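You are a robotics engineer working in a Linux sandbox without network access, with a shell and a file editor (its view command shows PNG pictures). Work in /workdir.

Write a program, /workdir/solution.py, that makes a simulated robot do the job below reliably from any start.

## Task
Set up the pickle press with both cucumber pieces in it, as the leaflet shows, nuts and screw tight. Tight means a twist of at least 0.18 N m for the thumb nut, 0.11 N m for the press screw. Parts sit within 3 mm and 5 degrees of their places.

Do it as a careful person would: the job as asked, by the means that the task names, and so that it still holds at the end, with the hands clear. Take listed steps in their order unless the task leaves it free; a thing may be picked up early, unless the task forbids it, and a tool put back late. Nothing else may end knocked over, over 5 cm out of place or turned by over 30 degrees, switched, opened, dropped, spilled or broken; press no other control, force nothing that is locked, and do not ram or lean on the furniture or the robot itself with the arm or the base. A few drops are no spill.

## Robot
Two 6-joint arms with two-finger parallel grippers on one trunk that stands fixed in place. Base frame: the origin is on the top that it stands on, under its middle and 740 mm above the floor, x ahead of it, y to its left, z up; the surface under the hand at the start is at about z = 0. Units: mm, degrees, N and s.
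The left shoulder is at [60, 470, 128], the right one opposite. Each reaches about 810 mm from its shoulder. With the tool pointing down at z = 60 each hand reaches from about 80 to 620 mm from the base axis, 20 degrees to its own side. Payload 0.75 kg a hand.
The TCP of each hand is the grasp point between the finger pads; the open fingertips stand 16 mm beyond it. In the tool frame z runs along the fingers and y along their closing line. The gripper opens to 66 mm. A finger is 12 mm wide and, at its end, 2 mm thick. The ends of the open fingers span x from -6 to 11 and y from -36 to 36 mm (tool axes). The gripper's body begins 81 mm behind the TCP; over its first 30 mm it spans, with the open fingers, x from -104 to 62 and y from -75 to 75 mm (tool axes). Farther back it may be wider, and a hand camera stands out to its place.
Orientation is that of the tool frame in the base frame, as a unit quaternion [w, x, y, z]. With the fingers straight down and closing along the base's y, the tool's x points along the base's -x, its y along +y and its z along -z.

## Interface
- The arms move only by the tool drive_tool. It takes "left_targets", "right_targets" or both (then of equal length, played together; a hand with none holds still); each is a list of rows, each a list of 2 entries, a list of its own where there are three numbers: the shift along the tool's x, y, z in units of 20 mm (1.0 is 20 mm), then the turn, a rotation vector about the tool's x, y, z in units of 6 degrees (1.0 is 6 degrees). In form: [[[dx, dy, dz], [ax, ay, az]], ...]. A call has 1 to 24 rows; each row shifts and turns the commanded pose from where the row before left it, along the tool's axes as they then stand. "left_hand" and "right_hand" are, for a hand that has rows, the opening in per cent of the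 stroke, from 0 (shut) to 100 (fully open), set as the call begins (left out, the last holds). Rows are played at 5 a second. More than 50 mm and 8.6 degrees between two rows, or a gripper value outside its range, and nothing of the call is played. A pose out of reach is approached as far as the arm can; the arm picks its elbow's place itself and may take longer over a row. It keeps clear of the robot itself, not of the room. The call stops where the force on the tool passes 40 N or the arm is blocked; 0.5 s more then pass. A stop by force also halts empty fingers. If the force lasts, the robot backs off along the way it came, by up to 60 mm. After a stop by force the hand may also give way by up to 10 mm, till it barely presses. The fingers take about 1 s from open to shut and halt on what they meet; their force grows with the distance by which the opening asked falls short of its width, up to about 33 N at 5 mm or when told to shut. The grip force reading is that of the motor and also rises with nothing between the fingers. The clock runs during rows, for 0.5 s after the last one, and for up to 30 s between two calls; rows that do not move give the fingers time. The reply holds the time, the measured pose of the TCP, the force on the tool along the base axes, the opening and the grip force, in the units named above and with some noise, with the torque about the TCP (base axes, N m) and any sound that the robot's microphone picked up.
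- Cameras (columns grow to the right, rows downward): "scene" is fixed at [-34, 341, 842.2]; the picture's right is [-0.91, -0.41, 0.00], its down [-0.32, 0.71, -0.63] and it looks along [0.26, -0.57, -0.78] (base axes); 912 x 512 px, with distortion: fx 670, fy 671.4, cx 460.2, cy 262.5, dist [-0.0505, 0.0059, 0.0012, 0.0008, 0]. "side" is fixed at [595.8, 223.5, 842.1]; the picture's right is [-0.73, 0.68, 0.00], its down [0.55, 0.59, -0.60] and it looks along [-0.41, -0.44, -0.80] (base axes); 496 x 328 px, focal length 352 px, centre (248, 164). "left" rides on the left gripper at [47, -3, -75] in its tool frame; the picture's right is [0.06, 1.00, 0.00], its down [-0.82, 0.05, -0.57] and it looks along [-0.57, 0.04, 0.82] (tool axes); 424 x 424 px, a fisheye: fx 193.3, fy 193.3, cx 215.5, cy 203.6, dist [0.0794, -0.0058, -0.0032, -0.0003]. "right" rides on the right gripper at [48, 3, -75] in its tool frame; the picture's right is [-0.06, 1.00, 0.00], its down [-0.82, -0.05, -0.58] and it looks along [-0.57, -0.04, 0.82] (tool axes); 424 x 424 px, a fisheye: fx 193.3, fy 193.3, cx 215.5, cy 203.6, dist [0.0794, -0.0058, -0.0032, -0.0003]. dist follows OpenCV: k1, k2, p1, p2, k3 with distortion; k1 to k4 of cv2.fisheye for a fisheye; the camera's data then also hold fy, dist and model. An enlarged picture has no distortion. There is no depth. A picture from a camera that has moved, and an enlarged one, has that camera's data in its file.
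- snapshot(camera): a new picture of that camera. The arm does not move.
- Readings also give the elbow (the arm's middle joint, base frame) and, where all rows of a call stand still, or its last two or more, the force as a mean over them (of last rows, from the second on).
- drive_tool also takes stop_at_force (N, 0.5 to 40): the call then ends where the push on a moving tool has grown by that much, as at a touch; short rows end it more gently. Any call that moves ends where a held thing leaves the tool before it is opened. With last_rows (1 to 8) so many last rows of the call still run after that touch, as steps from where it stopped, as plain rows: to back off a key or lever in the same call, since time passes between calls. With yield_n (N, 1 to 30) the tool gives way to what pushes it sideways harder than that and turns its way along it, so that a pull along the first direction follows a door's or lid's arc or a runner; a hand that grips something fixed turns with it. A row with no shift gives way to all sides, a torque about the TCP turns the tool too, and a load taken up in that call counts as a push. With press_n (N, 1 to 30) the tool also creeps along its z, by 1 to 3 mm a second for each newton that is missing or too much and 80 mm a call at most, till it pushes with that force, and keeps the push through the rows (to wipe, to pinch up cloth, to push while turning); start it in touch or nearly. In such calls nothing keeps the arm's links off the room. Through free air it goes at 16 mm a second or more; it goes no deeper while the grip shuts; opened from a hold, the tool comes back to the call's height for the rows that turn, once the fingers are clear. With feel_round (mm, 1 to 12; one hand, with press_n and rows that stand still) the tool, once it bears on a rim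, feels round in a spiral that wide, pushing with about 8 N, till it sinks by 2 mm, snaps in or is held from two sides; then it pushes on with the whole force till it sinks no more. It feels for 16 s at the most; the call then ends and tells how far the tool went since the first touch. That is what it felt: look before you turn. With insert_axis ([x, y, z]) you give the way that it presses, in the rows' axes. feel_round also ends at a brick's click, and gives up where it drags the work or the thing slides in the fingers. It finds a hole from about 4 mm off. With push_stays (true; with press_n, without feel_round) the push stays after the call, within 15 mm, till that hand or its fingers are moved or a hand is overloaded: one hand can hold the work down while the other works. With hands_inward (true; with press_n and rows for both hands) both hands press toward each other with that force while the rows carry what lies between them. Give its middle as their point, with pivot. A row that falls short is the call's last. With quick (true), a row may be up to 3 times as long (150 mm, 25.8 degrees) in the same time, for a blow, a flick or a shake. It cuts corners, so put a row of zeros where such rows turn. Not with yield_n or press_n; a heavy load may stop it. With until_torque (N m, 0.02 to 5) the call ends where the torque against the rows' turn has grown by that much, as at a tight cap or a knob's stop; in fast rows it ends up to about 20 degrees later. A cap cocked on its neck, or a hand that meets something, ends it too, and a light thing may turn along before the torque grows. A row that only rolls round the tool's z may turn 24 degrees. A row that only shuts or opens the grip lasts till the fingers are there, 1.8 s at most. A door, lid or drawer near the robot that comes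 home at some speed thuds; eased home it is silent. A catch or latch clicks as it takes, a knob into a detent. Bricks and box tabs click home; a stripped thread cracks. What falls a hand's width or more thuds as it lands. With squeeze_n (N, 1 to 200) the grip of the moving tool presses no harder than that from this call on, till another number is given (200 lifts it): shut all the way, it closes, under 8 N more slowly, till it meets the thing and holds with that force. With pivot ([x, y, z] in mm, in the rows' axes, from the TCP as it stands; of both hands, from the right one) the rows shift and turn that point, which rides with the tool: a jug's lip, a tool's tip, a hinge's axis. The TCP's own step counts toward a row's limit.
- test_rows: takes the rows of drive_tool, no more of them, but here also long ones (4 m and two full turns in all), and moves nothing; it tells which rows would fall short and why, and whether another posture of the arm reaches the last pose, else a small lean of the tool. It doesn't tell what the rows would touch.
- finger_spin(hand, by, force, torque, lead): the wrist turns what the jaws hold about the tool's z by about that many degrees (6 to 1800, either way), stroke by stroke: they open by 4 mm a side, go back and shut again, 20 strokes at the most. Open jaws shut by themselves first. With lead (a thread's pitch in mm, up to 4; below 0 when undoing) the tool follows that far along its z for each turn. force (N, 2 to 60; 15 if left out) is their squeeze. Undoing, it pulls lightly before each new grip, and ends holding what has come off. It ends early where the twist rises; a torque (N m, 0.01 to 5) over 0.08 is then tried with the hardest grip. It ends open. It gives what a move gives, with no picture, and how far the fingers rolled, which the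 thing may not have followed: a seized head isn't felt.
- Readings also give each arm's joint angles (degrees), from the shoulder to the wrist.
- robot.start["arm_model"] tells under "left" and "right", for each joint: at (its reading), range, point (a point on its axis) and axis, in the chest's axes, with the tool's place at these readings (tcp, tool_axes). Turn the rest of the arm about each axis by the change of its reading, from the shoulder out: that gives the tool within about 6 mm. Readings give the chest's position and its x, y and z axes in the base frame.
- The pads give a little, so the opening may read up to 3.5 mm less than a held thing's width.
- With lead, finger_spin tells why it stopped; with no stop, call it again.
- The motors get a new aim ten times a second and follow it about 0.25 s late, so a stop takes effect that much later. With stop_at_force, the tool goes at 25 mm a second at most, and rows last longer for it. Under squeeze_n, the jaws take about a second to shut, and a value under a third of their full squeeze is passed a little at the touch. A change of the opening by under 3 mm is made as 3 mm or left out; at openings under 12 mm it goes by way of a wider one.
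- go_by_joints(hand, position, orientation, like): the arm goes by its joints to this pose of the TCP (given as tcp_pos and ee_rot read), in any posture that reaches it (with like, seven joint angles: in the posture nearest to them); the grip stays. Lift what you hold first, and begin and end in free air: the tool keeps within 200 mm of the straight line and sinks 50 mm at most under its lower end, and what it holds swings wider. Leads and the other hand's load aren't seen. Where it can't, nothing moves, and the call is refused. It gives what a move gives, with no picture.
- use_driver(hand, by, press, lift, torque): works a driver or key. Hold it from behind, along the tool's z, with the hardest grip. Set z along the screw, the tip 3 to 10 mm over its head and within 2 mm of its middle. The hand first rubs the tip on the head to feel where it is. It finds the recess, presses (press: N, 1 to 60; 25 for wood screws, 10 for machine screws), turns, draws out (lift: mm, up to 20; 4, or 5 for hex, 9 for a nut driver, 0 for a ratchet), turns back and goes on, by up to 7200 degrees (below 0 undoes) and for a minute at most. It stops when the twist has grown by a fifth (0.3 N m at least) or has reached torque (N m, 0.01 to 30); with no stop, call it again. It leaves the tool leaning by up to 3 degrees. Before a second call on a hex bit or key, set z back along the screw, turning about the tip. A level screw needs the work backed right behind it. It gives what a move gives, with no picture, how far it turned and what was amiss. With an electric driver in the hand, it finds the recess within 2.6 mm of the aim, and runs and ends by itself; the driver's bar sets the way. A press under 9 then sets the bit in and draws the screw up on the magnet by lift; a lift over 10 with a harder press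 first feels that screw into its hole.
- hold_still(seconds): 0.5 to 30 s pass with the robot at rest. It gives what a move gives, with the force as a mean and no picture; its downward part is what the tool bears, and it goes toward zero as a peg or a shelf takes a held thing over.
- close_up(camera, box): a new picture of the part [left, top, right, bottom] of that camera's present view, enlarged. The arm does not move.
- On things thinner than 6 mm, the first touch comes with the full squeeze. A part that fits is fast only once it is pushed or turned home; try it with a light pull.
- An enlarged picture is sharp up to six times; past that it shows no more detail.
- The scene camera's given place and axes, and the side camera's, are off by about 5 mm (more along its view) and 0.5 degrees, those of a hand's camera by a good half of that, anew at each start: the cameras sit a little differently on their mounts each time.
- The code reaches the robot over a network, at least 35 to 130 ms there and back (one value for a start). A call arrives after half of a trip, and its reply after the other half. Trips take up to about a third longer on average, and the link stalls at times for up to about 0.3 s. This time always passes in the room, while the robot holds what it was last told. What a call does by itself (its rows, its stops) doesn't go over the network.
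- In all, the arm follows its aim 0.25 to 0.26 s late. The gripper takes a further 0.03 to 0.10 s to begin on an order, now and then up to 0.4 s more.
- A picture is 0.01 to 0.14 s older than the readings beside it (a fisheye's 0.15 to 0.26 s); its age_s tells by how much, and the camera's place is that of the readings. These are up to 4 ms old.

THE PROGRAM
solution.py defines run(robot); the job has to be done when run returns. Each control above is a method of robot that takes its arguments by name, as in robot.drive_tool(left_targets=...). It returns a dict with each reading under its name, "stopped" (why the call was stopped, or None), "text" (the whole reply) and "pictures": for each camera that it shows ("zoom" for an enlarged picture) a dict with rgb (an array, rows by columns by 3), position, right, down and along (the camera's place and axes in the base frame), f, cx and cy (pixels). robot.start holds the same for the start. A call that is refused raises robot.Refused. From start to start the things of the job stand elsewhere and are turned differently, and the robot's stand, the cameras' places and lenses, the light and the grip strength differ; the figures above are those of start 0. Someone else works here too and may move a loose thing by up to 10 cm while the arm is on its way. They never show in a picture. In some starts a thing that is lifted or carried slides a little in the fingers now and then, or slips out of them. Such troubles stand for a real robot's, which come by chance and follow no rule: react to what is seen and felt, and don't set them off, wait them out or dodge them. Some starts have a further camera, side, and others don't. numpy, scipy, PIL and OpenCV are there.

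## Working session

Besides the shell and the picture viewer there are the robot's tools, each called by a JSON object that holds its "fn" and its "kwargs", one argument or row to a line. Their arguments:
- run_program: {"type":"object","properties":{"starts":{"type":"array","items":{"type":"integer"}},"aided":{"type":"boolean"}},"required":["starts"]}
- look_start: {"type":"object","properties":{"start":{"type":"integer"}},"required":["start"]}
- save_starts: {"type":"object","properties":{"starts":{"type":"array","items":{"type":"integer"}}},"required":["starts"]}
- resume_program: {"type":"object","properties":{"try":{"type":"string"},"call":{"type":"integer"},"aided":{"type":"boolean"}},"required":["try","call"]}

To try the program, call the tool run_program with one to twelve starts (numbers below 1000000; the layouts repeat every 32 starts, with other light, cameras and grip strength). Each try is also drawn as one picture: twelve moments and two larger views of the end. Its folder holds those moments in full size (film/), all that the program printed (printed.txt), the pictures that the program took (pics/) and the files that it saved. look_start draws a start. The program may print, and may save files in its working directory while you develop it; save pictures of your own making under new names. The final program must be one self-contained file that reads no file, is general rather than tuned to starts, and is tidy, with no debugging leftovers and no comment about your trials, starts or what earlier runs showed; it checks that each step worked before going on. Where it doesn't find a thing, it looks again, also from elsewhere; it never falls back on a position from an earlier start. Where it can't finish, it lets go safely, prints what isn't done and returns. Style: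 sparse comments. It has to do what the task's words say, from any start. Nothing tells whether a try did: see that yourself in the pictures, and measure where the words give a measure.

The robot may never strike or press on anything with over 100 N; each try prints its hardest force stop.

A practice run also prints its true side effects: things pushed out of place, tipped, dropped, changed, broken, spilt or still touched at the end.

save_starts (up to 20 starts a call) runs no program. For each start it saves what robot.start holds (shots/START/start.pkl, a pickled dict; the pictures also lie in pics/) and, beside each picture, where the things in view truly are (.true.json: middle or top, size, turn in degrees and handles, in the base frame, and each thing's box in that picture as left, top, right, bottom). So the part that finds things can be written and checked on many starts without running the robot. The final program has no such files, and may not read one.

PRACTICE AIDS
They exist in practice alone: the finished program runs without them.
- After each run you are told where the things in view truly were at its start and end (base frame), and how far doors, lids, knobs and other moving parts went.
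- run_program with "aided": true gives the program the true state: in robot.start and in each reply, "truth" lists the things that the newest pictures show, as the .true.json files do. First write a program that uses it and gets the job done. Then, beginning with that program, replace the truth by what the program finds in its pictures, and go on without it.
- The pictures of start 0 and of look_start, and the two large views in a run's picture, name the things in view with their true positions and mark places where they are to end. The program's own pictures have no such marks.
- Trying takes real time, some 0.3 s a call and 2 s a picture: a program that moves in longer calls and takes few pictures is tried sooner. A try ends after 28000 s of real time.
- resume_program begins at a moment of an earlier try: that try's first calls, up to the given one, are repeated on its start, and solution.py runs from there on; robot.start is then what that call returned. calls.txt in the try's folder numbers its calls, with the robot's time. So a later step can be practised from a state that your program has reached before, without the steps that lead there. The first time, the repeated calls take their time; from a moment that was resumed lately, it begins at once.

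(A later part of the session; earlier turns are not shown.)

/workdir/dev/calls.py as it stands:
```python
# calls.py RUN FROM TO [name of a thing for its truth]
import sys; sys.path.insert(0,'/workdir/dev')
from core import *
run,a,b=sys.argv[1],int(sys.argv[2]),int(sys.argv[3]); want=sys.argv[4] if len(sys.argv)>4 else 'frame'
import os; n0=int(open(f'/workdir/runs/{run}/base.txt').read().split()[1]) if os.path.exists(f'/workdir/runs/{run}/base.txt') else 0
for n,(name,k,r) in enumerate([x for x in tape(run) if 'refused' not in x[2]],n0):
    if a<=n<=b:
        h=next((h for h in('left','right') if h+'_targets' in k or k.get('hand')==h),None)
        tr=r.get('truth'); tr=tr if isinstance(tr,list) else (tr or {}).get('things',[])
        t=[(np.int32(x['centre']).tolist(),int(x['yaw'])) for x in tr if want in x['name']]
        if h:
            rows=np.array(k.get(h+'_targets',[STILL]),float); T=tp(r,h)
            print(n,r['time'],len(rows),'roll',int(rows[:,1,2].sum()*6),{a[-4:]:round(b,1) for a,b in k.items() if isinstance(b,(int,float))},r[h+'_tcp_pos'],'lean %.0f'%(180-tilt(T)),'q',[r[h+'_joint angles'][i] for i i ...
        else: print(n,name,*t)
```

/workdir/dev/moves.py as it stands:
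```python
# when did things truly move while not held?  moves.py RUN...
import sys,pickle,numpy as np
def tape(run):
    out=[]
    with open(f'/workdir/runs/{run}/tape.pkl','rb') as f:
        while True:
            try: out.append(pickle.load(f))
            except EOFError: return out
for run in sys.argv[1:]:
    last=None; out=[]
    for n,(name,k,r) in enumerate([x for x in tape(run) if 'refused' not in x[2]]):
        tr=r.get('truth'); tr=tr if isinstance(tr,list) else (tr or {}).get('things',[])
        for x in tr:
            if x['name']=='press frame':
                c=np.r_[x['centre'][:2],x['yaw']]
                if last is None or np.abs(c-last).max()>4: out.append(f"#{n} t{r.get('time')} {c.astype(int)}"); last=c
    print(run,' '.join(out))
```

{"fn": "run_program", "kwargs": {
  "starts": [76,77,78,79,80,81,82,83,84,85,86,87],
  "aided": true
}}

```text
start 76: the program ran to its end; ended at 110 s after 49 calls; force stops 0; side effects: none; picture: runs/035_start76/film.png
truly, at the start (base frame, mm): enamel dish middle [480.0, 190.0, 25.0], turned 110.0 degrees; cucumber piece middle [333.0, 109.0, 21.0], turned -83.0 degrees; cucumber piece middle [149.0, 36.0, 15.0], turned 49.0 degrees; drop lid middle [423.0, -467.0, 15.0], turned 155.0 degrees; yoke bar middle [270.0, -140.0, 8.0], turned -101.0 degrees; thumb nut middle [190.0, -467.0, 8.0], turned 66.0 degrees; thumb nut middle [187.0, -326.0, 8.0], turned -158.0 degrees; press screw middle [158.0, -88.0, 21.0], turned 14.0 degrees; bamboo board middle [331.0, 64.0, 5.0], turned -95.0 degrees; screw stand middle [300.0, -298.0, 11.0], turned -90.0 degrees; new cartridge middle [335.0, 300.0, 38.0], turned 90.0 degrees; press frame middle [395.0, -120.0, 62.0], turned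 -90.0 degrees; leaflet middle [594.0, -141.0, 133.0], turned -92.0 degrees; lock knob middle [355.0, 470.0, 159.0], turned -90.0 degrees; sealing collar middle [355.0, 470.0, 116.0], turned -90.0 degrees; filter housing middle [355.0, 470.0, 87.0], turned 90.0 degrees
truly, at the end (base frame, mm): enamel dish middle [480.0, 190.0, 25.0], turned 110.0 degrees; cucumber piece middle [333.0, 109.0, 21.0], turned -83.0 degrees; cucumber piece middle [149.0, 36.0, 15.0], turned 49.0 degrees; drop lid middle [423.0, -467.0, 15.0], turned 155.0 degrees; yoke bar middle [270.0, -140.0, 8.0], turned -101.0 degrees; thumb nut middle [190.0, -467.0, 8.0], turned 66.0 degrees; thumb nut middle [187.0, -326.0, 8.0], turned -158.0 degrees; press screw middle [158.0, -88.0, 21.0], turned 14.0 degrees; lock knob middle [355.0, 470.0, 159.0], turned -90.0 degrees; filter housing middle [355.0, 470.0, 87.0], turned 90.0 degrees; stained cartridge middle [355.0, 470.0, 70.0], turned 90.0 degrees; new cartridge middle [335.0, 300.0, 38.0], turned 90.0 degrees; screw stand middle [300.0, -298.0, 11.0], turned -90.0 degrees; leaflet middle [614.0, 500.0, 133.0], turned -90.0 degrees; press frame middle [395.0, -120.0, 62.0], turned -90.0 degrees; bamboo board middle [331.0, 64.0, 5.0], turned -95.0 degrees

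start 77: the program ran to its end; ended at 749 s after 459 calls; force stops 0; side effects: none; picture: runs/035_start77/film.png
truly, at the start (base frame, mm): enamel dish middle [367.0, 150.0, 25.0], turned -87.0 degrees; cucumber piece middle [110.0, 96.0, 15.0], turned 110.0 degrees; cucumber piece middle [248.0, 257.0, 15.0], turned 126.0 degrees; drop lid middle [374.0, -315.0, 15.0], turned 179.0 degrees; yoke bar middle [153.0, -124.0, 8.0], turned 141.0 degrees; thumb nut middle [219.0, -305.0, 8.0], turned 84.0 degrees; thumb nut middle [337.0, -224.0, 8.0], turned -135.0 degrees; press screw middle [251.0, -441.0, 21.0], turned 138.0 degrees; press frame middle [345.0, -70.0, 62.0], turned -90.0 degrees; screw stand middle [250.0, -248.0, 11.0], turned -90.0 degrees; leaflet middle [554.0, -37.0, 133.0], turned -93.0 degrees; bamboo board middle [225.0, 145.0, 5.0], turned -90.0 degrees; new cartridge middle [285.0, 350.0, 38.0], turned 90.0 degrees; lock knob middle [305.0, 520.0, 159.0], turned -90.0 degrees; sealing collar middle [305.0, 520.0, 116.0], turned -90.0 degrees; filter housing middle [305.0, 520.0, 87.0], turned 90.0 degrees
truly, at the end (base frame, mm): enamel dish middle [334.0, -61.0, 47.0], turned -103.0 degrees; cucumber piece middle [311.0, -55.0, 41.0], turned 77.0 degrees; cucumber piece middle [359.0, -60.0, 41.0], turned 77.0 degrees; drop lid middle [336.0, -62.0, 71.0], turned -103.0 degrees; yoke bar middle [335.0, -61.0, 100.0], turned 77.0 degrees; thumb nut middle [314.0, -150.0, 116.0], turned 67.0 degrees; thumb nut middle [354.0, 26.0, 116.0], turned 47.0 degrees; press screw middle [335.0, -61.0, 117.0], turned -55.0 degrees; lock knob middle [305.0, 520.0, 159.0], turned -90.0 degrees; filter housing middle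 [305.0, 520.0, 87.0], turned 90.0 degrees; stained cartridge middle [305.0, 520.0, 70.0], turned 90.0 degrees; new cartridge middle [285.0, 350.0, 38.0], turned 90.0 degrees; screw stand middle [250.0, -248.0, 11.0], turned -90.0 degrees; leaflet middle [564.0, 550.0, 133.0], turned -90.0 degrees; bamboo board middle [225.0, 145.0, 5.0], turned -90.0 degrees; steel tray middle [285.0, 710.0, 14.0], turned -90.0 degrees

start 78: the program ran to its end; ended at 812 s after 514 calls; force stops 0; side effects: none; picture: runs/035_start78/film.png
truly, at the start (base frame, mm): enamel dish middle [389.0, 214.0, 25.0], turned 67.0 degrees; cucumber piece middle [122.0, -57.0, 15.0], turned -87.0 degrees; cucumber piece middle [197.0, 142.0, 21.0], turned -101.0 degrees; drop lid middle [120.0, -284.0, 15.0], turned 98.0 degrees; yoke bar middle [382.0, -320.0, 8.0], turned 89.0 degrees; thumb nut middle [327.0, -243.0, 8.0], turned 162.0 degrees; thumb nut middle [221.0, 44.0, 8.0], turned -33.0 degrees; press screw middle [276.0, -354.0, 21.0], turned 114.0 degrees; press frame middle [345.0, -70.0, 62.0], turned -90.0 degrees; screw stand middle [250.0, -248.0, 11.0], turned -90.0 degrees; leaflet middle [564.0, -70.0, 133.0], turned -90.0 degrees; bamboo board middle [167.0, 148.0, 5.0], turned -101.0 degrees; new cartridge middle [285.0, 350.0, 38.0], turned 90.0 degrees; lock knob middle [305.0, 520.0, 159.0], turned -90.0 degrees; sealing collar middle [305.0, 520.0, 116.0], turned -90.0 degrees; filter housing middle [305.0, 520.0, 87.0], turned 90.0 degrees
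truly, at the end (base frame, mm): enamel dish middle [338.0, -65.0, 47.0], turned 30.0 degrees; cucumber piece middle [347.0, -80.0, 41.0], turned -150.0 degrees; cucumber piece middle [328.0, -48.0, 41.0], turned -148.0 degrees; drop lid middle [338.0, -64.0, 71.0], turned 30.0 degrees; yoke bar middle [338.0, -64.0, 100.0], turned 30.0 degrees; thumb nut middle [260.0, -109.0, 116.0], turned 24.0 degrees; thumb nut middle [416.0, -19.0, 116.0], turned -117.0 degrees; press screw middle [338.0, -64.0, 117.0], turned -117.0 degrees; lock knob middle [305.0, 520.0, 159.0], turned -90.0 degrees; sealing collar middle [305.0, 520.0, 116.0], turned -90.0 degrees; filter housing middle [305.0, 520.0, 87.0], turned 90.0 degrees; new cartridge middle [285.0, 350.0, 38.0], turned 90.0 degrees; stained cartridge middle [305.0, 520.0, 70.0], turned 90.0 degrees; press frame middle [338.0, -64.0, 62.0], turned -150.0 degrees; bamboo board middle [167.0, 148.0, 5.0], turned -101.0 degrees; screw stand middle [250.0, -248.0, 11.0], turned -90.0 degrees

start 79: the program ran to its end; ended at 419 s after 248 calls; force stops 0; side effects: none; picture: runs/035_start79/film.png
truly, at the start (base frame, mm): enamel dish middle [389.0, 186.0, 25.0], turned -94.0 degrees; cucumber piece middle [107.0, 119.0, 15.0], turned -88.0 degrees; cucumber piece middle [317.0, 166.0, 15.0], turned -78.0 degrees; drop lid middle [365.0, -263.0, 15.0], turned -87.0 degrees; yoke bar middle [245.0, -52.0, 8.0], turned -90.0 degrees; thumb nut middle [168.0, -66.0, 8.0], turned -74.0 degrees; thumb nut middle [99.0, -282.0, 8.0], turned 149.0 degrees; press screw middle [339.0, -407.0, 21.0], turned 142.0 degrees; bamboo board middle [225.0, 137.0, 5.0], turned -72.0 degrees; screw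 stand middle [250.0, -248.0, 11.0], turned -90.0 degrees; press frame middle [345.0, -70.0, 62.0], turned -90.0 degrees; new cartridge middle [285.0, 350.0, 38.0], turned 90.0 degrees; leaflet middle [567.0, -19.0, 133.0], turned -89.0 degrees; lock knob middle [305.0, 520.0, 159.0], turned -90.0 degrees; sealing collar middle [305.0, 520.0, 116.0], turned -90.0 degrees; filter housing middle [305.0, 520.0, 87.0], turned 90.0 degrees
truly, at the end (base frame, mm): enamel dish middle [346.0, -71.0, 47.0], turned -90.0 degrees; cucumber piece middle [330.0, -73.0, 41.0], turned -89.0 degrees; cucumber piece middle [370.0, -75.0, 41.0], turned -90.0 degrees; drop lid middle [347.0, -72.0, 71.0], turned -90.0 degrees; yoke bar middle [346.0, -69.0, 100.0], turned -90.0 degrees; thumb nut middle [167.0, -330.0, 13.0], turned -146.0 degrees; thumb nut middle [99.0, -282.0, 8.0], turned 149.0 degrees; press screw middle [339.0, -407.0, 21.0], turned 142.0 degrees; bamboo board middle [225.0, 137.0, 5.0], turned -72.0 degrees; press frame middle [345.0, -70.0, 62.0], turned -90.0 degrees; leaflet middle [567.0, -19.0, 133.0], turned -89.0 degrees; screw stand middle [247.0, -257.0, 11.0], turned -85.0 degrees; new cartridge middle [285.0, 350.0, 38.0], turned 90.0 degrees; lock knob middle [305.0, 520.0, 159.0], turned -90.0 degrees

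start 80: the program ran to its end; ended at 748 s after 432 calls; force stops 0; side effects: none; picture: runs/035_start80/film.png
truly, at the start (base frame, mm): enamel dish middle [371.0, 94.0, 25.0], turned -100.0 degrees; cucumber piece middle [150.0, 34.0, 15.0], turned -177.0 degrees; cucumber piece middle [87.0, 261.0, 15.0], turned -174.0 degrees; drop lid middle [380.0, -459.0, 15.0], turned 46.0 degrees; yoke bar middle [241.0, -135.0, 8.0], turned -87.0 degrees; thumb nut middle [278.0, -452.0, 8.0], turned -131.0 degrees; thumb nut middle [149.0, -90.0, 8.0], turned -112.0 degrees; press screw middle [354.0, -332.0, 21.0], turned -13.0 degrees; press frame middle [345.0, -120.0, 62.0], turned -90.0 degrees; leaflet middle [564.0, -119.0, 133.0], turned -90.0 degrees; bamboo board middle [199.0, 132.0, 5.0], turned -81.0 degrees; screw stand middle [250.0, -298.0, 11.0], turned -90.0 degrees; new cartridge middle [285.0, 300.0, 38.0], turned 90.0 degrees; lock knob middle [305.0, 470.0, 159.0], turned -90.0 degrees; filter housing middle [305.0, 470.0, 87.0], turned 90.0 degrees; stained cartridge middle [305.0, 470.0, 70.0], turned 90.0 degrees
truly, at the end (base frame, mm): enamel dish middle [339.0, -129.0, 47.0], turned 77.0 degrees; cucumber piece middle [360.0, -135.0, 41.0], turned 77.0 degrees; cucumber piece middle [315.0, -125.0, 41.0], turned 77.0 degrees; drop lid middle [337.0, -128.0, 71.0], turned -103.0 degrees; yoke bar middle [339.0, -127.0, 100.0], turned 77.0 degrees; thumb nut middle [318.0, -216.0, 116.0], turned 29.0 degrees; thumb nut middle [359.0, -40.0, 116.0], turned -7.0 degrees; press screw middle [339.0, -127.0, 117.0], turned 4.0 degrees; lock knob middle [305.0, 470.0, 159.0], turned -90.0 degrees; filter housing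 middle [305.0, 470.0, 87.0], turned 90.0 degrees; stained cartridge middle [305.0, 470.0, 70.0], turned 90.0 degrees; new cartridge middle [285.0, 300.0, 38.0], turned 90.0 degrees; screw stand middle [250.0, -298.0, 11.0], turned -90.0 degrees; leaflet middle [564.0, 500.0, 133.0], turned -90.0 degrees; press frame middle [338.0, -128.0, 62.0], turned 77.0 degrees; steel tray middle [285.0, 660.0, 14.0], turned -90.0 degrees

start 81: the program ran to its end; ended at 1211 s after 747 calls; force stops 0; side effects: press nut1 is still touched; picture: runs/035_start81/film.png
truly, at the start (base frame, mm): enamel dish middle [367.0, 168.0, 25.0], turned -104.0 degrees; cucumber piece middle [145.0, -5.0, 15.0], turned -60.0 degrees; cucumber piece middle [102.0, 187.0, 15.0], turned -115.0 degrees; drop lid middle [465.0, -397.0, 15.0], turned 146.0 degrees; yoke bar middle [50.0, -222.0, 8.0], turned -175.0 degrees; thumb nut middle [218.0, -2.0, 8.0], turned -7.0 degrees; thumb nut middle [159.0, -99.0, 8.0], turned 132.0 degrees; press screw middle [281.0, -278.0, 21.0], turned 67.0 degrees; press frame middle [345.0, -120.0, 62.0], turned -90.0 degrees; bamboo board middle [225.0, 95.0, 5.0], turned -90.0 degrees; screw stand middle [257.0, -318.0, 11.0], turned -86.0 degrees; leaflet middle [559.0, -68.0, 133.0], turned -91.0 degrees; new cartridge middle [285.0, 300.0, 38.0], turned 90.0 degrees; lock knob middle [305.0, 470.0, 159.0], turned -90.0 degrees; filter housing middle [305.0, 470.0, 87.0], turned 90.0 degrees; stained cartridge middle [305.0, 470.0, 70.0], turned 90.0 degrees
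truly, at the end (base frame, mm): enamel dish middle [358.0, -122.0, 47.0], turned -85.0 degrees; cucumber piece middle [340.0, -124.0, 41.0], turned -85.0 degrees; cucumber piece middle [382.0, -116.0, 41.0], turned -85.0 degrees; drop lid middle [358.0, -124.0, 71.0], turned 95.0 degrees; yoke bar middle [358.0, -123.0, 100.0], turned 95.0 degrees; thumb nut middle [218.0, -2.0, 8.0], turned -7.0 degrees; thumb nut middle [364.0, -213.0, 116.0], turned -83.0 degrees; press screw middle [281.0, -278.0, 21.0], turned 67.0 degrees; press frame middle [357.0, -122.0, 62.0], turned -85.0 degrees; lock knob middle [305.0, 470.0, 159.0], turned -90.0 degrees; screw stand middle [257.0, -318.0, 11.0], turned -86.0 degrees; filter housing middle [305.0, 470.0, 87.0], turned 90.0 degrees; stained cartridge middle [305.0, 470.0, 70.0], turned 90.0 degrees; leaflet middle [559.0, -68.0, 133.0], turned -91.0 degrees; new cartridge middle [285.0, 300.0, 38.0], turned 90.0 degrees; leaflet middle [564.0, 500.0, 133.0], turned -90.0 degrees

start 82: the program ran to its end; ended at 781 s after 459 calls; force stops 0; side effects: none; picture: runs/035_start82/film.png
truly, at the start (base frame, mm): enamel dish middle [418.0, 191.0, 25.0], turned -99.0 degrees; cucumber piece middle [105.0, -57.0, 15.0], turned -82.0 degrees; cucumber piece middle [281.0, 178.0, 21.0], turned -104.0 degrees; drop lid middle [411.0, -386.0, 15.0], turned -121.0 degrees; yoke bar middle [282.0, -23.0, 8.0], turned -94.0 degrees; thumb nut middle [242.0, -184.0, 8.0], turned 24.0 degrees; thumb nut middle [274.0, -355.0, 8.0], turned -163.0 degrees; press screw middle [177.0, -244.0, 21.0], turned -92.0 degrees; screw stand middle [300.0, -248.0, 11.0], turned -90.0 degrees; press frame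 middle [395.0, -70.0, 62.0], turned -90.0 degrees; bamboo board middle [251.0, 185.0, 5.0], turned -104.0 degrees; new cartridge middle [335.0, 350.0, 38.0], turned 90.0 degrees; leaflet middle [589.0, -37.0, 133.0], turned -89.0 degrees; lock knob middle [355.0, 520.0, 159.0], turned -90.0 degrees; sealing collar middle [355.0, 520.0, 116.0], turned -90.0 degrees; filter housing middle [355.0, 520.0, 87.0], turned 90.0 degrees
truly, at the end (base frame, mm): enamel dish middle [384.0, -60.0, 47.0], turned -119.0 degrees; cucumber piece middle [407.0, -66.0, 41.0], turned -119.0 degrees; cucumber piece middle [363.0, -47.0, 41.0], turned -119.0 degrees; drop lid middle [383.0, -61.0, 71.0], turned -119.0 degrees; yoke bar middle [384.0, -59.0, 100.0], turned -119.0 degrees; thumb nut middle [427.0, 19.0, 116.0], turned -7.0 degrees; thumb nut middle [340.0, -138.0, 116.0], turned 162.0 degrees; press screw middle [384.0, -59.0, 117.0], turned -88.0 degrees; lock knob middle [355.0, 520.0, 159.0], turned -90.0 degrees; filter housing middle [355.0, 520.0, 87.0], turned 90.0 degrees; new cartridge middle [335.0, 350.0, 38.0], turned 90.0 degrees; stained cartridge middle [355.0, 520.0, 70.0], turned 90.0 degrees; screw stand middle [300.0, -248.0, 11.0], turned -90.0 degrees; bamboo board middle [251.0, 185.0, 5.0], turned -104.0 degrees; leaflet middle [614.0, 550.0, 133.0], turned -90.0 degrees; steel tray middle [335.0, 710.0, 14.0], turned -90.0 degrees

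start 83: the program ran to its end; ended at 832 s after 510 calls; force stops 0; side effects: none; picture: runs/035_start83/film.png
truly, at the start (base frame, mm): enamel dish middle [425.0, 179.0, 25.0], turned -28.0 degrees; cucumber piece middle [145.0, -124.0, 15.0], turned 110.0 degrees; cucumber piece middle [105.0, 152.0, 21.0], turned 119.0 degrees; drop lid middle [385.0, -280.0, 15.0], turned 96.0 degrees; yoke bar middle [229.0, -59.0, 8.0], turned -99.0 degrees; thumb nut middle [131.0, -331.0, 8.0], turned -131.0 degrees; thumb nut middle [259.0, -361.0, 8.0], turned 80.0 degrees; press screw middle [228.0, -273.0, 16.0], turned 178.0 degrees; press frame middle [345.0, -70.0, 62.0], turned -90.0 degrees; screw stand middle [287.0, -246.0, 11.0], turned -63.0 degrees; leaflet middle [563.0, -120.0, 133.0], turned -88.0 degrees; bamboo board middle [149.0, 138.0, 5.0], turned -58.0 degrees; new cartridge middle [285.0, 350.0, 38.0], turned 90.0 degrees; lock knob middle [305.0, 520.0, 159.0], turned -90.0 degrees; sealing collar middle [305.0, 520.0, 116.0], turned -90.0 degrees; filter housing middle [305.0, 520.0, 87.0], turned 90.0 degrees
truly, at the end (base frame, mm): enamel dish middle [343.0, -77.0, 47.0], turned -97.0 degrees; cucumber piece middle [365.0, -78.0, 41.0], turned 81.0 degrees; cucumber piece middle [319.0, -71.0, 41.0], turned -97.0 degrees; drop lid middle [344.0, -76.0, 71.0], turned 83.0 degrees; yoke bar middle [344.0, -77.0, 100.0], turned -97.0 degrees; thumb nut middle [355.0, 12.0, 116.0], turned -96.0 degrees; thumb nut middle [333.0, -166.0, 116.0], turned 61.0 degrees; press screw middle [344.0, -77.0, 117.0], turned -88.0 degrees; filter housing middle [305.0, 520.0, 87.0], turned 90.0 degrees; stained cartridge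 middle [305.0, 520.0, 70.0], turned 90.0 degrees; new cartridge middle [285.0, 350.0, 38.0], turned 90.0 degrees; screw stand middle [287.0, -246.0, 11.0], turned -63.0 degrees; leaflet middle [564.0, 550.0, 133.0], turned -90.0 degrees; press frame middle [344.0, -77.0, 62.0], turned -97.0 degrees; bamboo board middle [149.0, 138.0, 5.0], turned -58.0 degrees; leaflet middle [563.0, -120.0, 133.0], turned -88.0 degrees

start 84: the program ran to its end; ended at 323 s after 180 calls; force stops 0; side effects: none; picture: runs/035_start84/film.png
truly, at the start (base frame, mm): enamel dish middle [437.0, 248.0, 25.0], turned -13.0 degrees; cucumber piece middle [187.0, 299.0, 15.0], turned 11.0 degrees; cucumber piece middle [119.0, 61.0, 15.0], turned -92.0 degrees; drop lid middle [422.0, -342.0, 15.0], turned -3.0 degrees; yoke bar middle [277.0, -32.0, 8.0], turned -82.0 degrees; thumb nut middle [198.0, -341.0, 8.0], turned -154.0 degrees; thumb nut middle [151.0, -250.0, 8.0], turned 76.0 degrees; press screw middle [148.0, -46.0, 21.0], turned 166.0 degrees; bamboo board middle [252.0, 169.0, 5.0], turned -52.0 degrees; new cartridge middle [335.0, 350.0, 38.0], turned 90.0 degrees; screw stand middle [300.0, -248.0, 11.0], turned -90.0 degrees; press frame middle [395.0, -70.0, 62.0], turned -90.0 degrees; leaflet middle [602.0, -59.0, 133.0], turned -89.0 degrees; lock knob middle [355.0, 520.0, 159.0], turned -90.0 degrees; sealing collar middle [355.0, 520.0, 116.0], turned -90.0 degrees; filter housing middle [355.0, 520.0, 87.0], turned 90.0 degrees
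truly, at the end (base frame, mm): enamel dish middle [364.0, -56.0, 47.0], turned -75.0 degrees; cucumber piece middle [385.0, -41.0, 41.0], turned -75.0 degrees; cucumber piece middle [340.0, -59.0, 41.0], turned -75.0 degrees; drop lid middle [365.0, -54.0, 72.0], turned 104.0 degrees; yoke bar middle [269.0, -34.0, 8.0], turned -77.0 degrees; thumb nut middle [198.0, -341.0, 8.0], turned -154.0 degrees; thumb nut middle [151.0, -250.0, 8.0], turned 76.0 degrees; press screw middle [148.0, -46.0, 21.0], turned 166.0 degrees; press frame middle [364.0, -55.0, 62.0], turned -75.0 degrees; lock knob middle [355.0, 520.0, 159.0], turned -90.0 degrees; sealing collar middle [355.0, 520.0, 116.0], turned -90.0 degrees; filter housing middle [355.0, 520.0, 87.0], turned 90.0 degrees; leaflet middle [602.0, -59.0, 133.0], turned -89.0 degrees; screw stand middle [300.0, -248.0, 11.0], turned -90.0 degrees; new cartridge middle [335.0, 350.0, 38.0], turned 90.0 degrees; stained cartridge middle [355.0, 520.0, 70.0], turned 90.0 degrees

start 85: the program ran to its end; ended at 858 s after 550 calls; force stops 0; side effects: none; picture: runs/035_start85/film.png
truly, at the start (base frame, mm): enamel dish middle [352.0, 137.0, 25.0], turned -89.0 degrees; cucumber piece middle [74.0, 211.0, 15.0], turned -80.0 degrees; cucumber piece middle [256.0, 180.0, 21.0], turned 88.0 degrees; drop lid middle [317.0, -397.0, 15.0], turned 78.0 degrees; yoke bar middle [135.0, -47.0, 8.0], turned 87.0 degrees; thumb nut middle [94.0, -290.0, 8.0], turned -1.0 degrees; thumb nut middle [231.0, -405.0, 8.0], turned 73.0 degrees; press screw middle [111.0, -203.0, 21.0], turned 172.0 degrees; press frame middle [345.0, -70.0, 62.0], turned -90.0 degrees; screw stand middle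 [250.0, -248.0, 11.0], turned -90.0 degrees; leaflet middle [548.0, -14.0, 133.0], turned -84.0 degrees; bamboo board middle [226.0, 143.0, 5.0], turned -89.0 degrees; new cartridge middle [285.0, 350.0, 38.0], turned 90.0 degrees
truly, at the end (base frame, mm): enamel dish middle [334.0, -70.0, 47.0], turned -130.0 degrees; cucumber piece middle [315.0, -55.0, 41.0], turned 50.0 degrees; cucumber piece middle [355.0, -84.0, 41.0], turned 50.0 degrees; drop lid middle [335.0, -69.0, 71.0], turned 50.0 degrees; yoke bar middle [335.0, -70.0, 100.0], turned 50.0 degrees; thumb nut middle [391.0, -1.0, 116.0], turned -3.0 degrees; thumb nut middle [276.0, -139.0, 116.0], turned 19.0 degrees; press screw middle [335.0, -70.0, 117.0], turned 155.0 degrees; lock knob middle [305.0, 520.0, 159.0], turned -90.0 degrees; filter housing middle [305.0, 520.0, 87.0], turned 90.0 degrees; stained cartridge middle [305.0, 520.0, 70.0], turned 90.0 degrees; new cartridge middle [285.0, 350.0, 38.0], turned 90.0 degrees; screw stand middle [250.0, -248.0, 11.0], turned -90.0 degrees; leaflet middle [564.0, 550.0, 133.0], turned -90.0 degrees; bamboo board middle [226.0, 143.0, 4.0], turned -89.0 degrees; press frame middle [333.0, -70.0, 62.0], turned -130.0 degrees

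start 86: the program ran to its end; ended at 793 s after 477 calls; force stops 0; side effects: none; picture: runs/035_start86/film.png
truly, at the start (base frame, mm): enamel dish middle [416.0, 164.0, 25.0], turned 85.0 degrees; cucumber piece middle [144.0, 121.0, 15.0], turned -66.0 degrees; cucumber piece middle [243.0, -49.0, 15.0], turned -49.0 degrees; drop lid middle [283.0, -460.0, 15.0], turned 92.0 degrees; yoke bar middle [246.0, -317.0, 8.0], turned 180.0 degrees; thumb nut middle [447.0, -326.0, 8.0], turned -62.0 degrees; thumb nut middle [190.0, -244.0, 8.0], turned -156.0 degrees; press screw middle [403.0, -243.0, 21.0], turned 73.0 degrees; press frame middle [395.0, -70.0, 62.0], turned -90.0 degrees; bamboo board middle [275.0, 145.0, 5.0], turned -90.0 degrees; screw stand middle [300.0, -248.0, 11.0], turned -90.0 degrees; leaflet middle [592.0, -160.0, 133.0], turned -91.0 degrees; new cartridge middle [335.0, 350.0, 38.0], turned 90.0 degrees
truly, at the end (base frame, mm): enamel dish middle [408.0, -41.0, 47.0], turned 70.0 degrees; cucumber piece middle [390.0, -31.0, 41.0], turned -109.0 degrees; cucumber piece middle [431.0, -47.0, 41.0], turned -110.0 degrees; drop lid middle [408.0, -39.0, 71.0], turned 71.0 degrees; yoke bar middle [408.0, -40.0, 100.0], turned -110.0 degrees; thumb nut middle [438.0, 44.0, 116.0], turned -105.0 degrees; thumb nut middle [376.0, -125.0, 116.0], turned 142.0 degrees; press screw middle [408.0, -40.0, 117.0], turned -173.0 degrees; lock knob middle [355.0, 520.0, 159.0], turned -90.0 degrees; filter housing middle [355.0, 520.0, 87.0], turned 90.0 degrees; new cartridge middle [335.0, 350.0, 38.0], turned 90.0 degrees; stained cartridge middle [355.0, 520.0, 70.0], turned 90.0 degrees; screw stand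 middle [300.0, -248.0, 11.0], turned -90.0 degrees; bamboo board middle [275.0, 145.0, 5.0], turned -90.0 degrees; leaflet middle [613.0, 550.0, 133.0], turned -90.0 degrees; leaflet middle [595.0, -161.0, 133.0], turned -92.0 degrees

start 87: the program ran to its end; ended at 783 s after 469 calls; force stops 0; side effects: none; picture: runs/035_start87/film.png
truly, at the start (base frame, mm): enamel dish middle [471.0, 177.0, 25.0], turned -86.0 degrees; cucumber piece middle [176.0, -42.0, 15.0], turned 143.0 degrees; cucumber piece middle [406.0, 170.0, 15.0], turned -80.0 degrees; drop lid middle [479.0, -443.0, 15.0], turned 155.0 degrees; yoke bar middle [272.0, -141.0, 8.0], turned -88.0 degrees; thumb nut middle [129.0, -353.0, 8.0], turned -141.0 degrees; thumb nut middle [147.0, -116.0, 8.0], turned 163.0 degrees; press screw middle [387.0, -306.0, 21.0], turned 171.0 degrees; bamboo board middle [321.0, 137.0, 5.0], turned -82.0 degrees; press frame middle [395.0, -120.0, 62.0], turned -90.0 degrees; new cartridge middle [335.0, 300.0, 38.0], turned 90.0 degrees; screw stand middle [300.0, -298.0, 11.0], turned -90.0 degrees; leaflet middle [614.0, -120.0, 133.0], turned -90.0 degrees; lock knob middle [355.0, 470.0, 159.0], turned -90.0 degrees; sealing collar middle [355.0, 470.0, 116.0], turned -90.0 degrees; filter housing middle [355.0, 470.0, 87.0], turned 90.0 degrees
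truly, at the end (base frame, mm): enamel dish middle [379.0, -130.0, 47.0], turned 128.0 degrees; cucumber piece middle [363.0, -147.0, 41.0], turned -52.0 degrees; cucumber piece middle [398.0, -118.0, 41.0], turned 128.0 degrees; drop lid middle [379.0, -127.0, 71.0], turned 128.0 degrees; yoke bar middle [380.0, -130.0, 100.0], turned 128.0 degrees; thumb nut middle [435.0, -200.0, 116.0], turned -45.0 degrees; thumb nut middle [324.0, -58.0, 116.0], turned -35.0 degrees; press screw middle [380.0, -130.0, 117.0], turned 53.0 degrees; lock knob middle [355.0, 470.0, 159.0], turned -90.0 degrees; filter housing middle [355.0, 470.0, 87.0], turned 90.0 degrees; stained cartridge middle [355.0, 470.0, 70.0], turned 90.0 degrees; new cartridge middle [335.0, 300.0, 38.0], turned 90.0 degrees; screw stand middle [300.0, -298.0, 11.0], turned -90.0 degrees; bamboo board middle [321.0, 137.0, 5.0], turned -82.0 degrees; press frame middle [379.0, -129.0, 62.0], turned 128.0 degrees; leaflet middle [614.0, 500.0, 133.0], turned -90.0 degrees
```

```bash
cd /workdir; python3 dev/moves.py runs/035_* 2>/dev/null | head -0; python3 dev/moves.py $(cd runs; ls -d 035_*) | sed 's/  */ /g; s/\[ /[/g; s/\.[0-9] / /g' | cut -c1-420; for s in 76 79 81 84; do echo == $s; tail -4 runs/035_start$s/log.txt | cut -c1-200; done
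```

```text
035_start76 #0 t0 [395 -120 -90]
035_start77 #0 t0 [345 -70 -90] #240 t395 [343 -75 -92] #337 t557 [341 -69 -93] #348 t583 [345 -62 -94] #408 t673 [339 -61 -97] #430 t711 [334 -62 -103]
035_start78 #0 t0 [345 -70 -90] #267 t440 [343 -75 -93] #342 t554 [345 -69 -94] #460 t721 [344 -65 -129] #470 t741 [342 -65 -135] #482 t765 [340 -65 -149]
035_start79 #0 t0 [345 -70 -90]
035_start80 #0 t0 [345 -120 -90] #230 t407 [340 -117 -89] #324 t569 [337 -122 -91] #386 t672 [338 -125 -155] #391 t682 [337 -126 172] #395 t691 [337 -127 117] #402 t704 [337 -127 80]
035_start81 #0 t0 [345 -120 -90] #536 t881 [350 -121 -88] #581 t978 [356 -122 -86]
035_start82 #0 t0 [395 -70 -90] #336 t570 [390 -72 -92] #347 t593 [392 -67 -92] #357 t616 [392 -62 -92] #420 t717 [389 -60 -115] #433 t745 [384 -59 -119]
035_start83 #0 t0 [345 -70 -90] #231 t409 [345 -75 -91] #478 t785 [345 -75 -96]
035_start84 #0 t0 [395 -70 -90] #57 t128 [366 -62 -74] #61 t137 [364 -55 -75]
035_start85 #0 t0 [345 -70 -90] #502 t789 [344 -68 -98] #510 t801 [338 -65 -122] #519 t818 [334 -65 -128] #524 t829 [333 -70 -130]
035_start86 #0 t0 [395 -70 -90] #228 t385 [396 -77 -90] #320 t523 [399 -68 -91] #328 t539 [402 -62 -92] #340 t562 [407 -53 -94] #346 t578 [412 -42 -97] #361 t608 [413 -35 -96] #441 t742 [412 -39 -101] #446 t754 [409 -38 -109]
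035_start87 #0 t0 [395 -120 -90] #321 t533 [390 -124 -93] #348 t590 [385 -125 -90] #426 t716 [382 -125 155] #431 t725 [382 -126 141] #441 t745 [381 -129 136] #446 t757 [379 -129 128]
== 76
           ~~~~~~~~~~~~~~~~~~~^^^
IndexError: list index out of range

[ 109.5] wall 207
== 79
    raise Failed(f"the {thing.kind} was not found")
<run_path>.Failed: the nut was not found

[ 418.8] wall 493
== 81
    raise Failed(f"the {thing.kind} does not get tight")
<run_path>.Failed: the nut does not get tight

[1210.7] wall 1285
== 84
    raise Failed(f"no hand can bring the {thing.kind} to its place")
<run_path>.Failed: no hand can bring the yoke to its place

[ 323.4] wall 447
```

```bash
cd /workdir && for s in 80 87 83; do echo == $s; awk '/PLAN screw/{f=1} f' runs/035_start$s/log.txt | grep -E "stroke|TIGHTEN|STOPPED|PLAN|FIND|refit #[0-9]+ \w+ screw" | sed 's/  */ /g; s/\[ /[/g; s/STOPPED drive_tool stopped in//; s/; the commanded.*//' | cut -c1-140 | tail -22; done
```

```text
== 80
[615.6] FIND_FRAME #354 frame [340.11 -121.85 -0.85] h89.2 t0.4 s0.85/150 TRUE [337.0, -122.0, 62.0] -91.0 0
[626.9] refit #359 True screw [339.2 -123.41 174.54] h-87.4 t0.3 s0.94/84 TRUE [336.0, -124.0, 154.0] -166.0 1
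[632.4] refit #362 True screw [337.38 -124.35 173.38] h-151.5 t2.0 s0.89/71 TRUE [336.0, -124.0, 153.0] -166.0 0
[653.7] refit #377 True screw [336.64 -122.2 154.85] h-16.1 t0.2 s0.84/107 TRUE [336.0, -122.0, 133.0] -164.0 0
[663.2] refit #380 True screw [340.37 -122.05 154.71] h-119.6 t0.0 s0.85/23 TRUE [336.0, -122.0, 133.0] -164.0 0
[666.9] refit #383 True screw [340.46 -121.61 154.45] h-112.5 t0.0 s0.77/24 TRUE [336.0, -122.0, 133.0] -164.0 0
[672.8] stroke False [340.44 -125.01 161.21] q5 161 M 0.03 w 40.1 F [-1. -0.1 -2.7]
[676.8] refit #388 True screw [340.22 -123.85 150.72] h165.0 t0.0 s0.81/25 TRUE [337.0, -125.0, 130.0] -126.0 0
[682.7] stroke False [339.92 -124.67 158.84] q5 161 M 0.02 w 40.5 F [-0.2 0. -1.9]
[686.8] refit #393 True screw [341.25 -124.7 147.47] h52.0 t0.0 s0.80/24 TRUE [336.0, -125.0, 127.0] -90.0 0
[691.7] stroke False [340.75 -125.56 158.04] q5 162 M 0.07 w 41.1 F [0.9 0. -0.4]
[698.2] refit #399 True screw [341.3 -125.06 143.85] h-154.4 t0.0 s0.68/21 TRUE [337.0, -126.0, 124.0] -54.0 0
[704.3] stroke False [341.52 -125.26 153.84] q5 161 M -0.04 w 41.1 F [-0.9 0. -2.4]
[708.3] refit #404 True screw [342.98 -125.87 140.45] h64.1 t0.0 s0.83/25 TRUE [338.0, -126.0, 121.0] -17.0 0
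[716.7] stroke False [342.83 -126.29 147.4 ] q5 161 M 0.14 w 40.1 F [-0.4 -2.2 -3.7]
[720.9] refit #409 True screw [344.11 -127.16 137.01] h-31.6 t0.0 s0.87/26 TRUE [339.0, -128.0, 117.0] 22.0 0
[723.2]  row 3 (right hand): the torque grew by the amount asked
[723.2] stroke True [343.34 -127.09 148.01] q5 -155 M -0.19 w 40.1 F [1.8 1.9 3.7]
[728.0] refit #415 True screw [344.15 -127.55 136.7 ] h-11.7 t0.0 s0.55/17 TRUE [339.0, -127.0, 117.0] 12.0 0
[735.6] TIGHTEN #423 True q5 8 M 0.46 lag 2.13 w 40.5
[742.9] FIND_FRAME #430 frame [341.53 -128.24 -0.32] h77.1 t0.3 s0.92/183 TRUE [338.0, -128.0, 62.0] 77.0 0
[742.9] refit #430 True screw [344.54 -126.57 132.96] h80.1 t0.2 s0.79/41 TRUE [339.0, -127.0, 117.0] 4.0 0
== 87
[650.1] refit #391 True screw [383.85 -120.54 170.24] h137.4 t1.0 s0.96/87 TRUE [383.0, -125.0, 150.0] -165.0 1
[658.8] FIND_FRAME #394 frame [386.63 -123.01 -1.26] h90.9 t0.5 s0.90/141 TRUE [383.0, -126.0, 62.0] -90.0 0
[669.6] refit #399 True screw [386.42 -122.39 165.44] h79.8 t1.2 s1.00/91 TRUE [385.0, -127.0, 145.0] -165.0 2
[674.5] refit #402 True screw [387.31 -123.03 163.83] h86.0 t3.9 s0.58/45 TRUE [385.0, -128.0, 143.0] -165.0 2
[699.0] FIND_FRAME #418 frame [385.76 -122.53 0.05] h91.0 t0.4 s0.99/184 TRUE [383.0, -126.0, 62.0] -90.0 0
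[699.0] refit #418 True screw [383.23 -120.95 154.92] h95.5 t0.4 s0.87/115 TRUE [383.0, -125.0, 133.0] -164.0 0
[707.1] refit #421 True screw [385.95 -121.16 154.59] h-76.4 t0.0 s0.75/21 TRUE [383.0, -125.0, 133.0] -164.0 0
[710.5] refit #424 True screw [386.41 -121.4 154.39] h160.3 t0.0 s0.68/21 TRUE [383.0, -125.0, 133.0] -164.0 0
[716.3] stroke False [384.17 -122.96 162.22] q5 161 M -0.04 w 40.1 F [2.8 2.2 0.3]
[720.2] refit #428 True screw [385.58 -121.32 150.98] h-34.0 t0.0 s0.65/20 TRUE [382.0, -125.0, 131.0] -128.0 0
[725.8] stroke False [384.19 -122.84 160.2 ] q5 161 M 0.09 w 40.9 F [-2.1 -1.7 -2.9]
[729.7] refit #433 True screw [385.44 -122.45 147.68] h-12.0 t0.0 s0.78/25 TRUE [382.0, -126.0, 127.0] -91.0 0
[735.5] stroke False [384.98 -122.32 157.18] q5 161 M 0.04 w 41.1 F [2.7 1.7 -0.9]
[739.4] refit #438 True screw [385.14 -123.45 143.98] h-62.1 t0.0 s0.81/26 TRUE [382.0, -127.0, 124.0] -54.0 0
[745.6] stroke False [383.82 -125.85 152.9 ] q5 161 M 0.02 w 40.5 F [-2.3 -1.6 -0.9]
[749.6] refit #443 True screw [383.09 -125.82 140.43] h-13.7 t0.0 s0.81/26 TRUE [381.0, -130.0, 120.0] -16.0 0
[757.3]  row 23 (right hand): the torque grew by the amount asked
[757.3] stroke True [382.2 -128.37 149.14] q5 118 M -0.15 w 40.1 F [4.2 2.4 0.3]
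[762.0] refit #450 True screw [382.76 -125.92 136.97] h18.6 t0.0 s0.73/22 TRUE [380.0, -130.0, 117.0] 64.0 0
[770.4] TIGHTEN #460 True q5 11 M 0.38 lag 1.68 w 39.7
[777.6] FIND_FRAME #467 frame [381.63 -126.04 0.05] h128.4 t0.4 s0.82/155 TRUE [379.0, -129.0, 62.0] 128.0 0
[777.6] refit #467 True screw [382.64 -125.67 136.4 ] h132.3 t0.4 s0.80/40 TRUE [380.0, -130.0, 117.0] 53.0 0
== 83
[681.0] refit #420 True screw [339.18 -77.74 170.34] h65.8 t2.8 s0.84/71 TRUE [348.0, -77.0, 150.0] -82.0 3
[702.2] refit #435 True screw [340.13 -79.58 173.22] h68.5 t0.7 s0.90/82 TRUE [348.0, -78.0, 152.0] -82.0 4
[711.2] FIND_FRAME #438 frame [341.67 -74.28 0.12] h87.4 t0.3 s0.85/161 TRUE [346.0, -72.0, 62.0] -92.0 0
[722.2] refit #443 True screw [339.49 -74.08 175.41] h-127.5 t0.2 s0.97/85 TRUE [347.0, -72.0, 155.0] -85.0 3
[727.6] refit #446 True screw [341.1 -74.6 173.38] h-8.6 t1.5 s0.89/73 TRUE [347.0, -72.0, 153.0] -85.0 3
[747.5] refit #460 True screw [339.68 -73.39 154.37] h117.3 t0.4 s0.93/126 TRUE [347.0, -71.0, 133.0] -84.0 0
[757.0] refit #463 True screw [342.31 -72.42 154.36] h78.3 t0.0 s0.89/25 TRUE [347.0, -71.0, 133.0] -84.0 0
[760.7] refit #466 True screw [342.56 -72.12 154.35] h134.9 t0.0 s0.79/23 TRUE [347.0, -71.0, 133.0] -84.0 0
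[766.5] stroke False [341.23 -75.5 159.4 ] q5 161 M 0.04 w 41.0 F [2.5 2.2 0. ]
[770.5] refit #471 True screw [342.22 -74.28 150.73] h-110.9 t0.0 s0.84/26 TRUE [347.0, -73.0, 129.0] -45.0 0
[775.1] stroke False [338.72 -77.78 156.42] q5 161 M 0.06 w 40.2 F [-2.2 -1.6 0.2]
[779.1] refit #475 True screw [340.61 -75.55 147.06] h-61.3 t0.0 s0.65/20 TRUE [344.0, -74.0, 126.0] -4.0 0
[785.5] stroke False [339.35 -77.01 155.34] q5 161 M 0.07 w 40.6 F [-1.1 -2.2 -0.8]
[789.5] refit #480 True screw [340.72 -76.08 143.77] h8.2 t0.0 s0.81/25 TRUE [345.0, -75.0, 122.0] 32.0 0
[794.5] stroke False [338.22 -79.2 152.62] q5 161 M 0.06 w 41.0 F [0.8 -0.4 0. ]
[798.5] refit #484 True screw [339.28 -77.27 140.14] h-12.2 t0.0 s0.74/23 TRUE [344.0, -77.0, 119.0] 69.0 0
[804.4]  row 13 (right hand): the torque grew by the amount asked
[804.4] stroke True [337.84 -79.17 150.14] q5 0 M -0.22 w 40.2 F [-2.6 -3.7 0.2]
[807.9] refit #491 True screw [339.02 -79.42 138.1 ] h82.7 t0.0 s0.83/25 TRUE [344.0, -77.0, 117.0] -83.0 0
[818.5] TIGHTEN #501 True q5 5 M 0.48 lag 2.33 w 39.8
[826.0] FIND_FRAME #508 frame [339.62 -79.73 0.04] h82.7 t0.3 s0.97/181 TRUE [344.0, -77.0, 62.0] -97.0 0
[826.0] refit #508 True screw [337.87 -79.91 139.09] h133.6 t0.4 s0.89/50 TRUE [344.0, -77.0, 117.0] -88.0 0
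```

```bash
cd /workdir && python3 dev/calls.py 035_start80 378 410 "press frame" | grep -v snapshot | sed 's/  */ /g' | cut -c1-190
```

```text
378 659.8 24 roll -150 {'hand': 100.0} [332.9, -141.1, 224.5] lean 14 q [10.2, 78.8, -99.3] w 66.0 F [-4.0, -5.5, -3.6] ([337, -121, 62], -91)
379 663.2 14 roll -56 {'hand': 100.0} [333.2, -129.2, 219.1] lean 2 q [16.0, 70.5, -162.0] w 66.0 F [5.0, 5.2, 2.5] ([337, -121, 62], -91)
381 665.5 7 roll 0 {} [333.7, -128.6, 165.5] lean 2 q [16.5, 80.0, -162.0] w 66.0 F [-0.2, 0.7, 3.1] ([337, -121, 62], -91)
382 666.9 4 roll 0 {'hand': 87.9} [333.9, -128.6, 165.3] lean 2 q [16.5, 80.0, -162.1] w 58.1 F [-0.1, -0.2, 0.1] ([337, -121, 62], -91)
384 668.4 3 roll 0 {} [335.2, -127.4, 164.5] lean 2 q [16.7, 79.9, -162.1] w 58.1 F [-4.5, -4.8, -0.4] ([337, -121, 62], -91)
385 669.4 2 roll 0 {'ze_n': 12, 'hand': 0.0} [336.0, -126.9, 165.0] lean 2 q [16.8, 79.6, -162.1] w 42.2 F [1.5, 3.6, 0.5] ([337, -121, 62], -91)
386 672.8 14 roll 323 {'rque': 0.1} [336.3, -128.7, 162.6] lean 2 q [17.0, 79.8, 161.0] w 40.1 F [-1.0, -0.1, -2.7] ([338, -125, 62], -155)
387 676.8 17 roll -323 {'hand': 87.9} [338.0, -128.5, 163.9] lean 2 q [17.0, 79.6, -161.4] w 58.1 F [1.2, 0.5, 0.9] ([338, -125, 62], -155)
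389 678.2 3 roll 0 {} [335.5, -128.0, 161.7] lean 2 q [16.9, 80.0, -161.5] w 58.1 F [2.9, 3.7, 1.5] ([338, -125, 62], -155)
390 679.3 2 roll 0 {'ze_n': 12, 'hand': 0.0} [336.0, -128.1, 161.8] lean 2 q [16.9, 80.0, -161.5] w 42.8 F [1.1, 0.7, -0.4] ([338, -125, 62], -155)
391 682.7 14 roll 323 {'rque': 0.1} [335.8, -128.4, 160.2] lean 2 q [17.1, 80.1, 161.1] w 40.5 F [-0.2, 0.0, -1.9] ([337, -126, 62], 172)
392 686.8 17 roll -323 {'hand': 87.9} [336.6, -128.3, 160.7] lean 2 q [17.1, 80.0, -161.7] w 57.5 F [-1.2, -1.6, -0.5] ([337, -126, 62], 172)
394 688.1 2 roll 0 {'ze_n': 12, 'hand': 0.0} [336.4, -128.5, 161.1] lean 2 q [17.1, 79.9, -161.9] w 41.1 F [-0.9, -1.0, -0.2] ([337, -126, 62], 172)
395 691.7 14 roll 323 {'rque': 0.1} [336.6, -129.3, 159.4] lean 2 q [17.2, 80.0, 161.6] w 41.1 F [0.9, 0.0, -0.4] ([337, -127, 62], 117)
396 692.9 2 roll 0 {'hand': 87.9} [336.3, -128.9, 159.6] lean 2 q [17.2, 80.0, 161.8] w 58.1 F [0.3, -0.1, -1.3] ([337, -127, 62], 117)
397 694.1 3 roll 0 {} [336.8, -129.9, 155.6] lean 2 q [17.2, 80.9, 161.9] w 58.1 F [3.0, 4.0, 1.0] ([337, -127, 62], 117)
398 698.2 17 roll -323 {'hand': 87.9} [337.7, -129.6, 156.6] lean 2 q [17.2, 80.7, -162.1] w 58.1 F [-0.1, -1.2, -0.9] ([337, -127, 62], 117)
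400 699.5 3 roll 0 {} [337.2, -128.8, 156.5] lean 2 q [17.1, 80.7, -162.1] w 58.1 F [0.3, -0.1, -0.1] ([337, -127, 62], 117)
401 700.9 2 roll 0 {'ze_n': 12, 'hand': 0.0} [337.9, -129.1, 156.6] lean 2 q [17.1, 80.7, -162.2] w 41.1 F [-3.0, -2.6, 0.5] ([337, -127, 62], 117)
402 704.3 14 roll 324 {'rque': 0.1} [337.4, -129.0, 155.2] lean 2 q [17.3, 80.8, 161.2] w 41.1 F [-0.9, 0.0, -2.4] ([337, -127, 62], 80)
403 708.3 17 roll -324 {'hand': 87.9} [338.4, -129.5, 155.2] lean 2 q [17.3, 80.8, -162.0] w 58.1 F [0.6, 1.1, -0.9] ([337, -127, 62], 80)
405 709.8 3 roll 0 {} [338.2, -129.4, 150.4] lean 2 q [17.8, 80.9, -162.4] w 58.1 F [1.4, 1.3, 1.8] ([337, -127, 62], 80)
406 710.8 2 roll 0 {'ze_n': 12, 'hand': 0.0} [338.7, -129.5, 150.0] lean 2 q [17.8, 80.9, -162.4] w 43.5 F [2.2, 2.1, 0.2] ([337, -127, 62], 80)
407 716.7 24 roll 324 {'rque': 0.1} [338.7, -130.0, 148.8] lean 2 q [17.9, 81.1, 160.9] w 40.1 F [-0.4, -2.2, -3.7] ([338, -128, 62], 78)
408 720.9 17 roll -323 {'hand': 87.9} [338.9, -130.8, 149.2] lean 2 q [17.9, 81.0, -161.9] w 58.1 F [-1.5, -0.6, -1.3] ([338, -128, 62], 78)
410 722.2 2 roll 0 {'ze_n': 12, 'hand': 0.0} [339.4, -131.0, 149.5] lean 2 q [17.8, 81.0, -162.0] w 41.1 F [-0.6, -1.0, -0.3] ([338, -128, 62], 78)
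```

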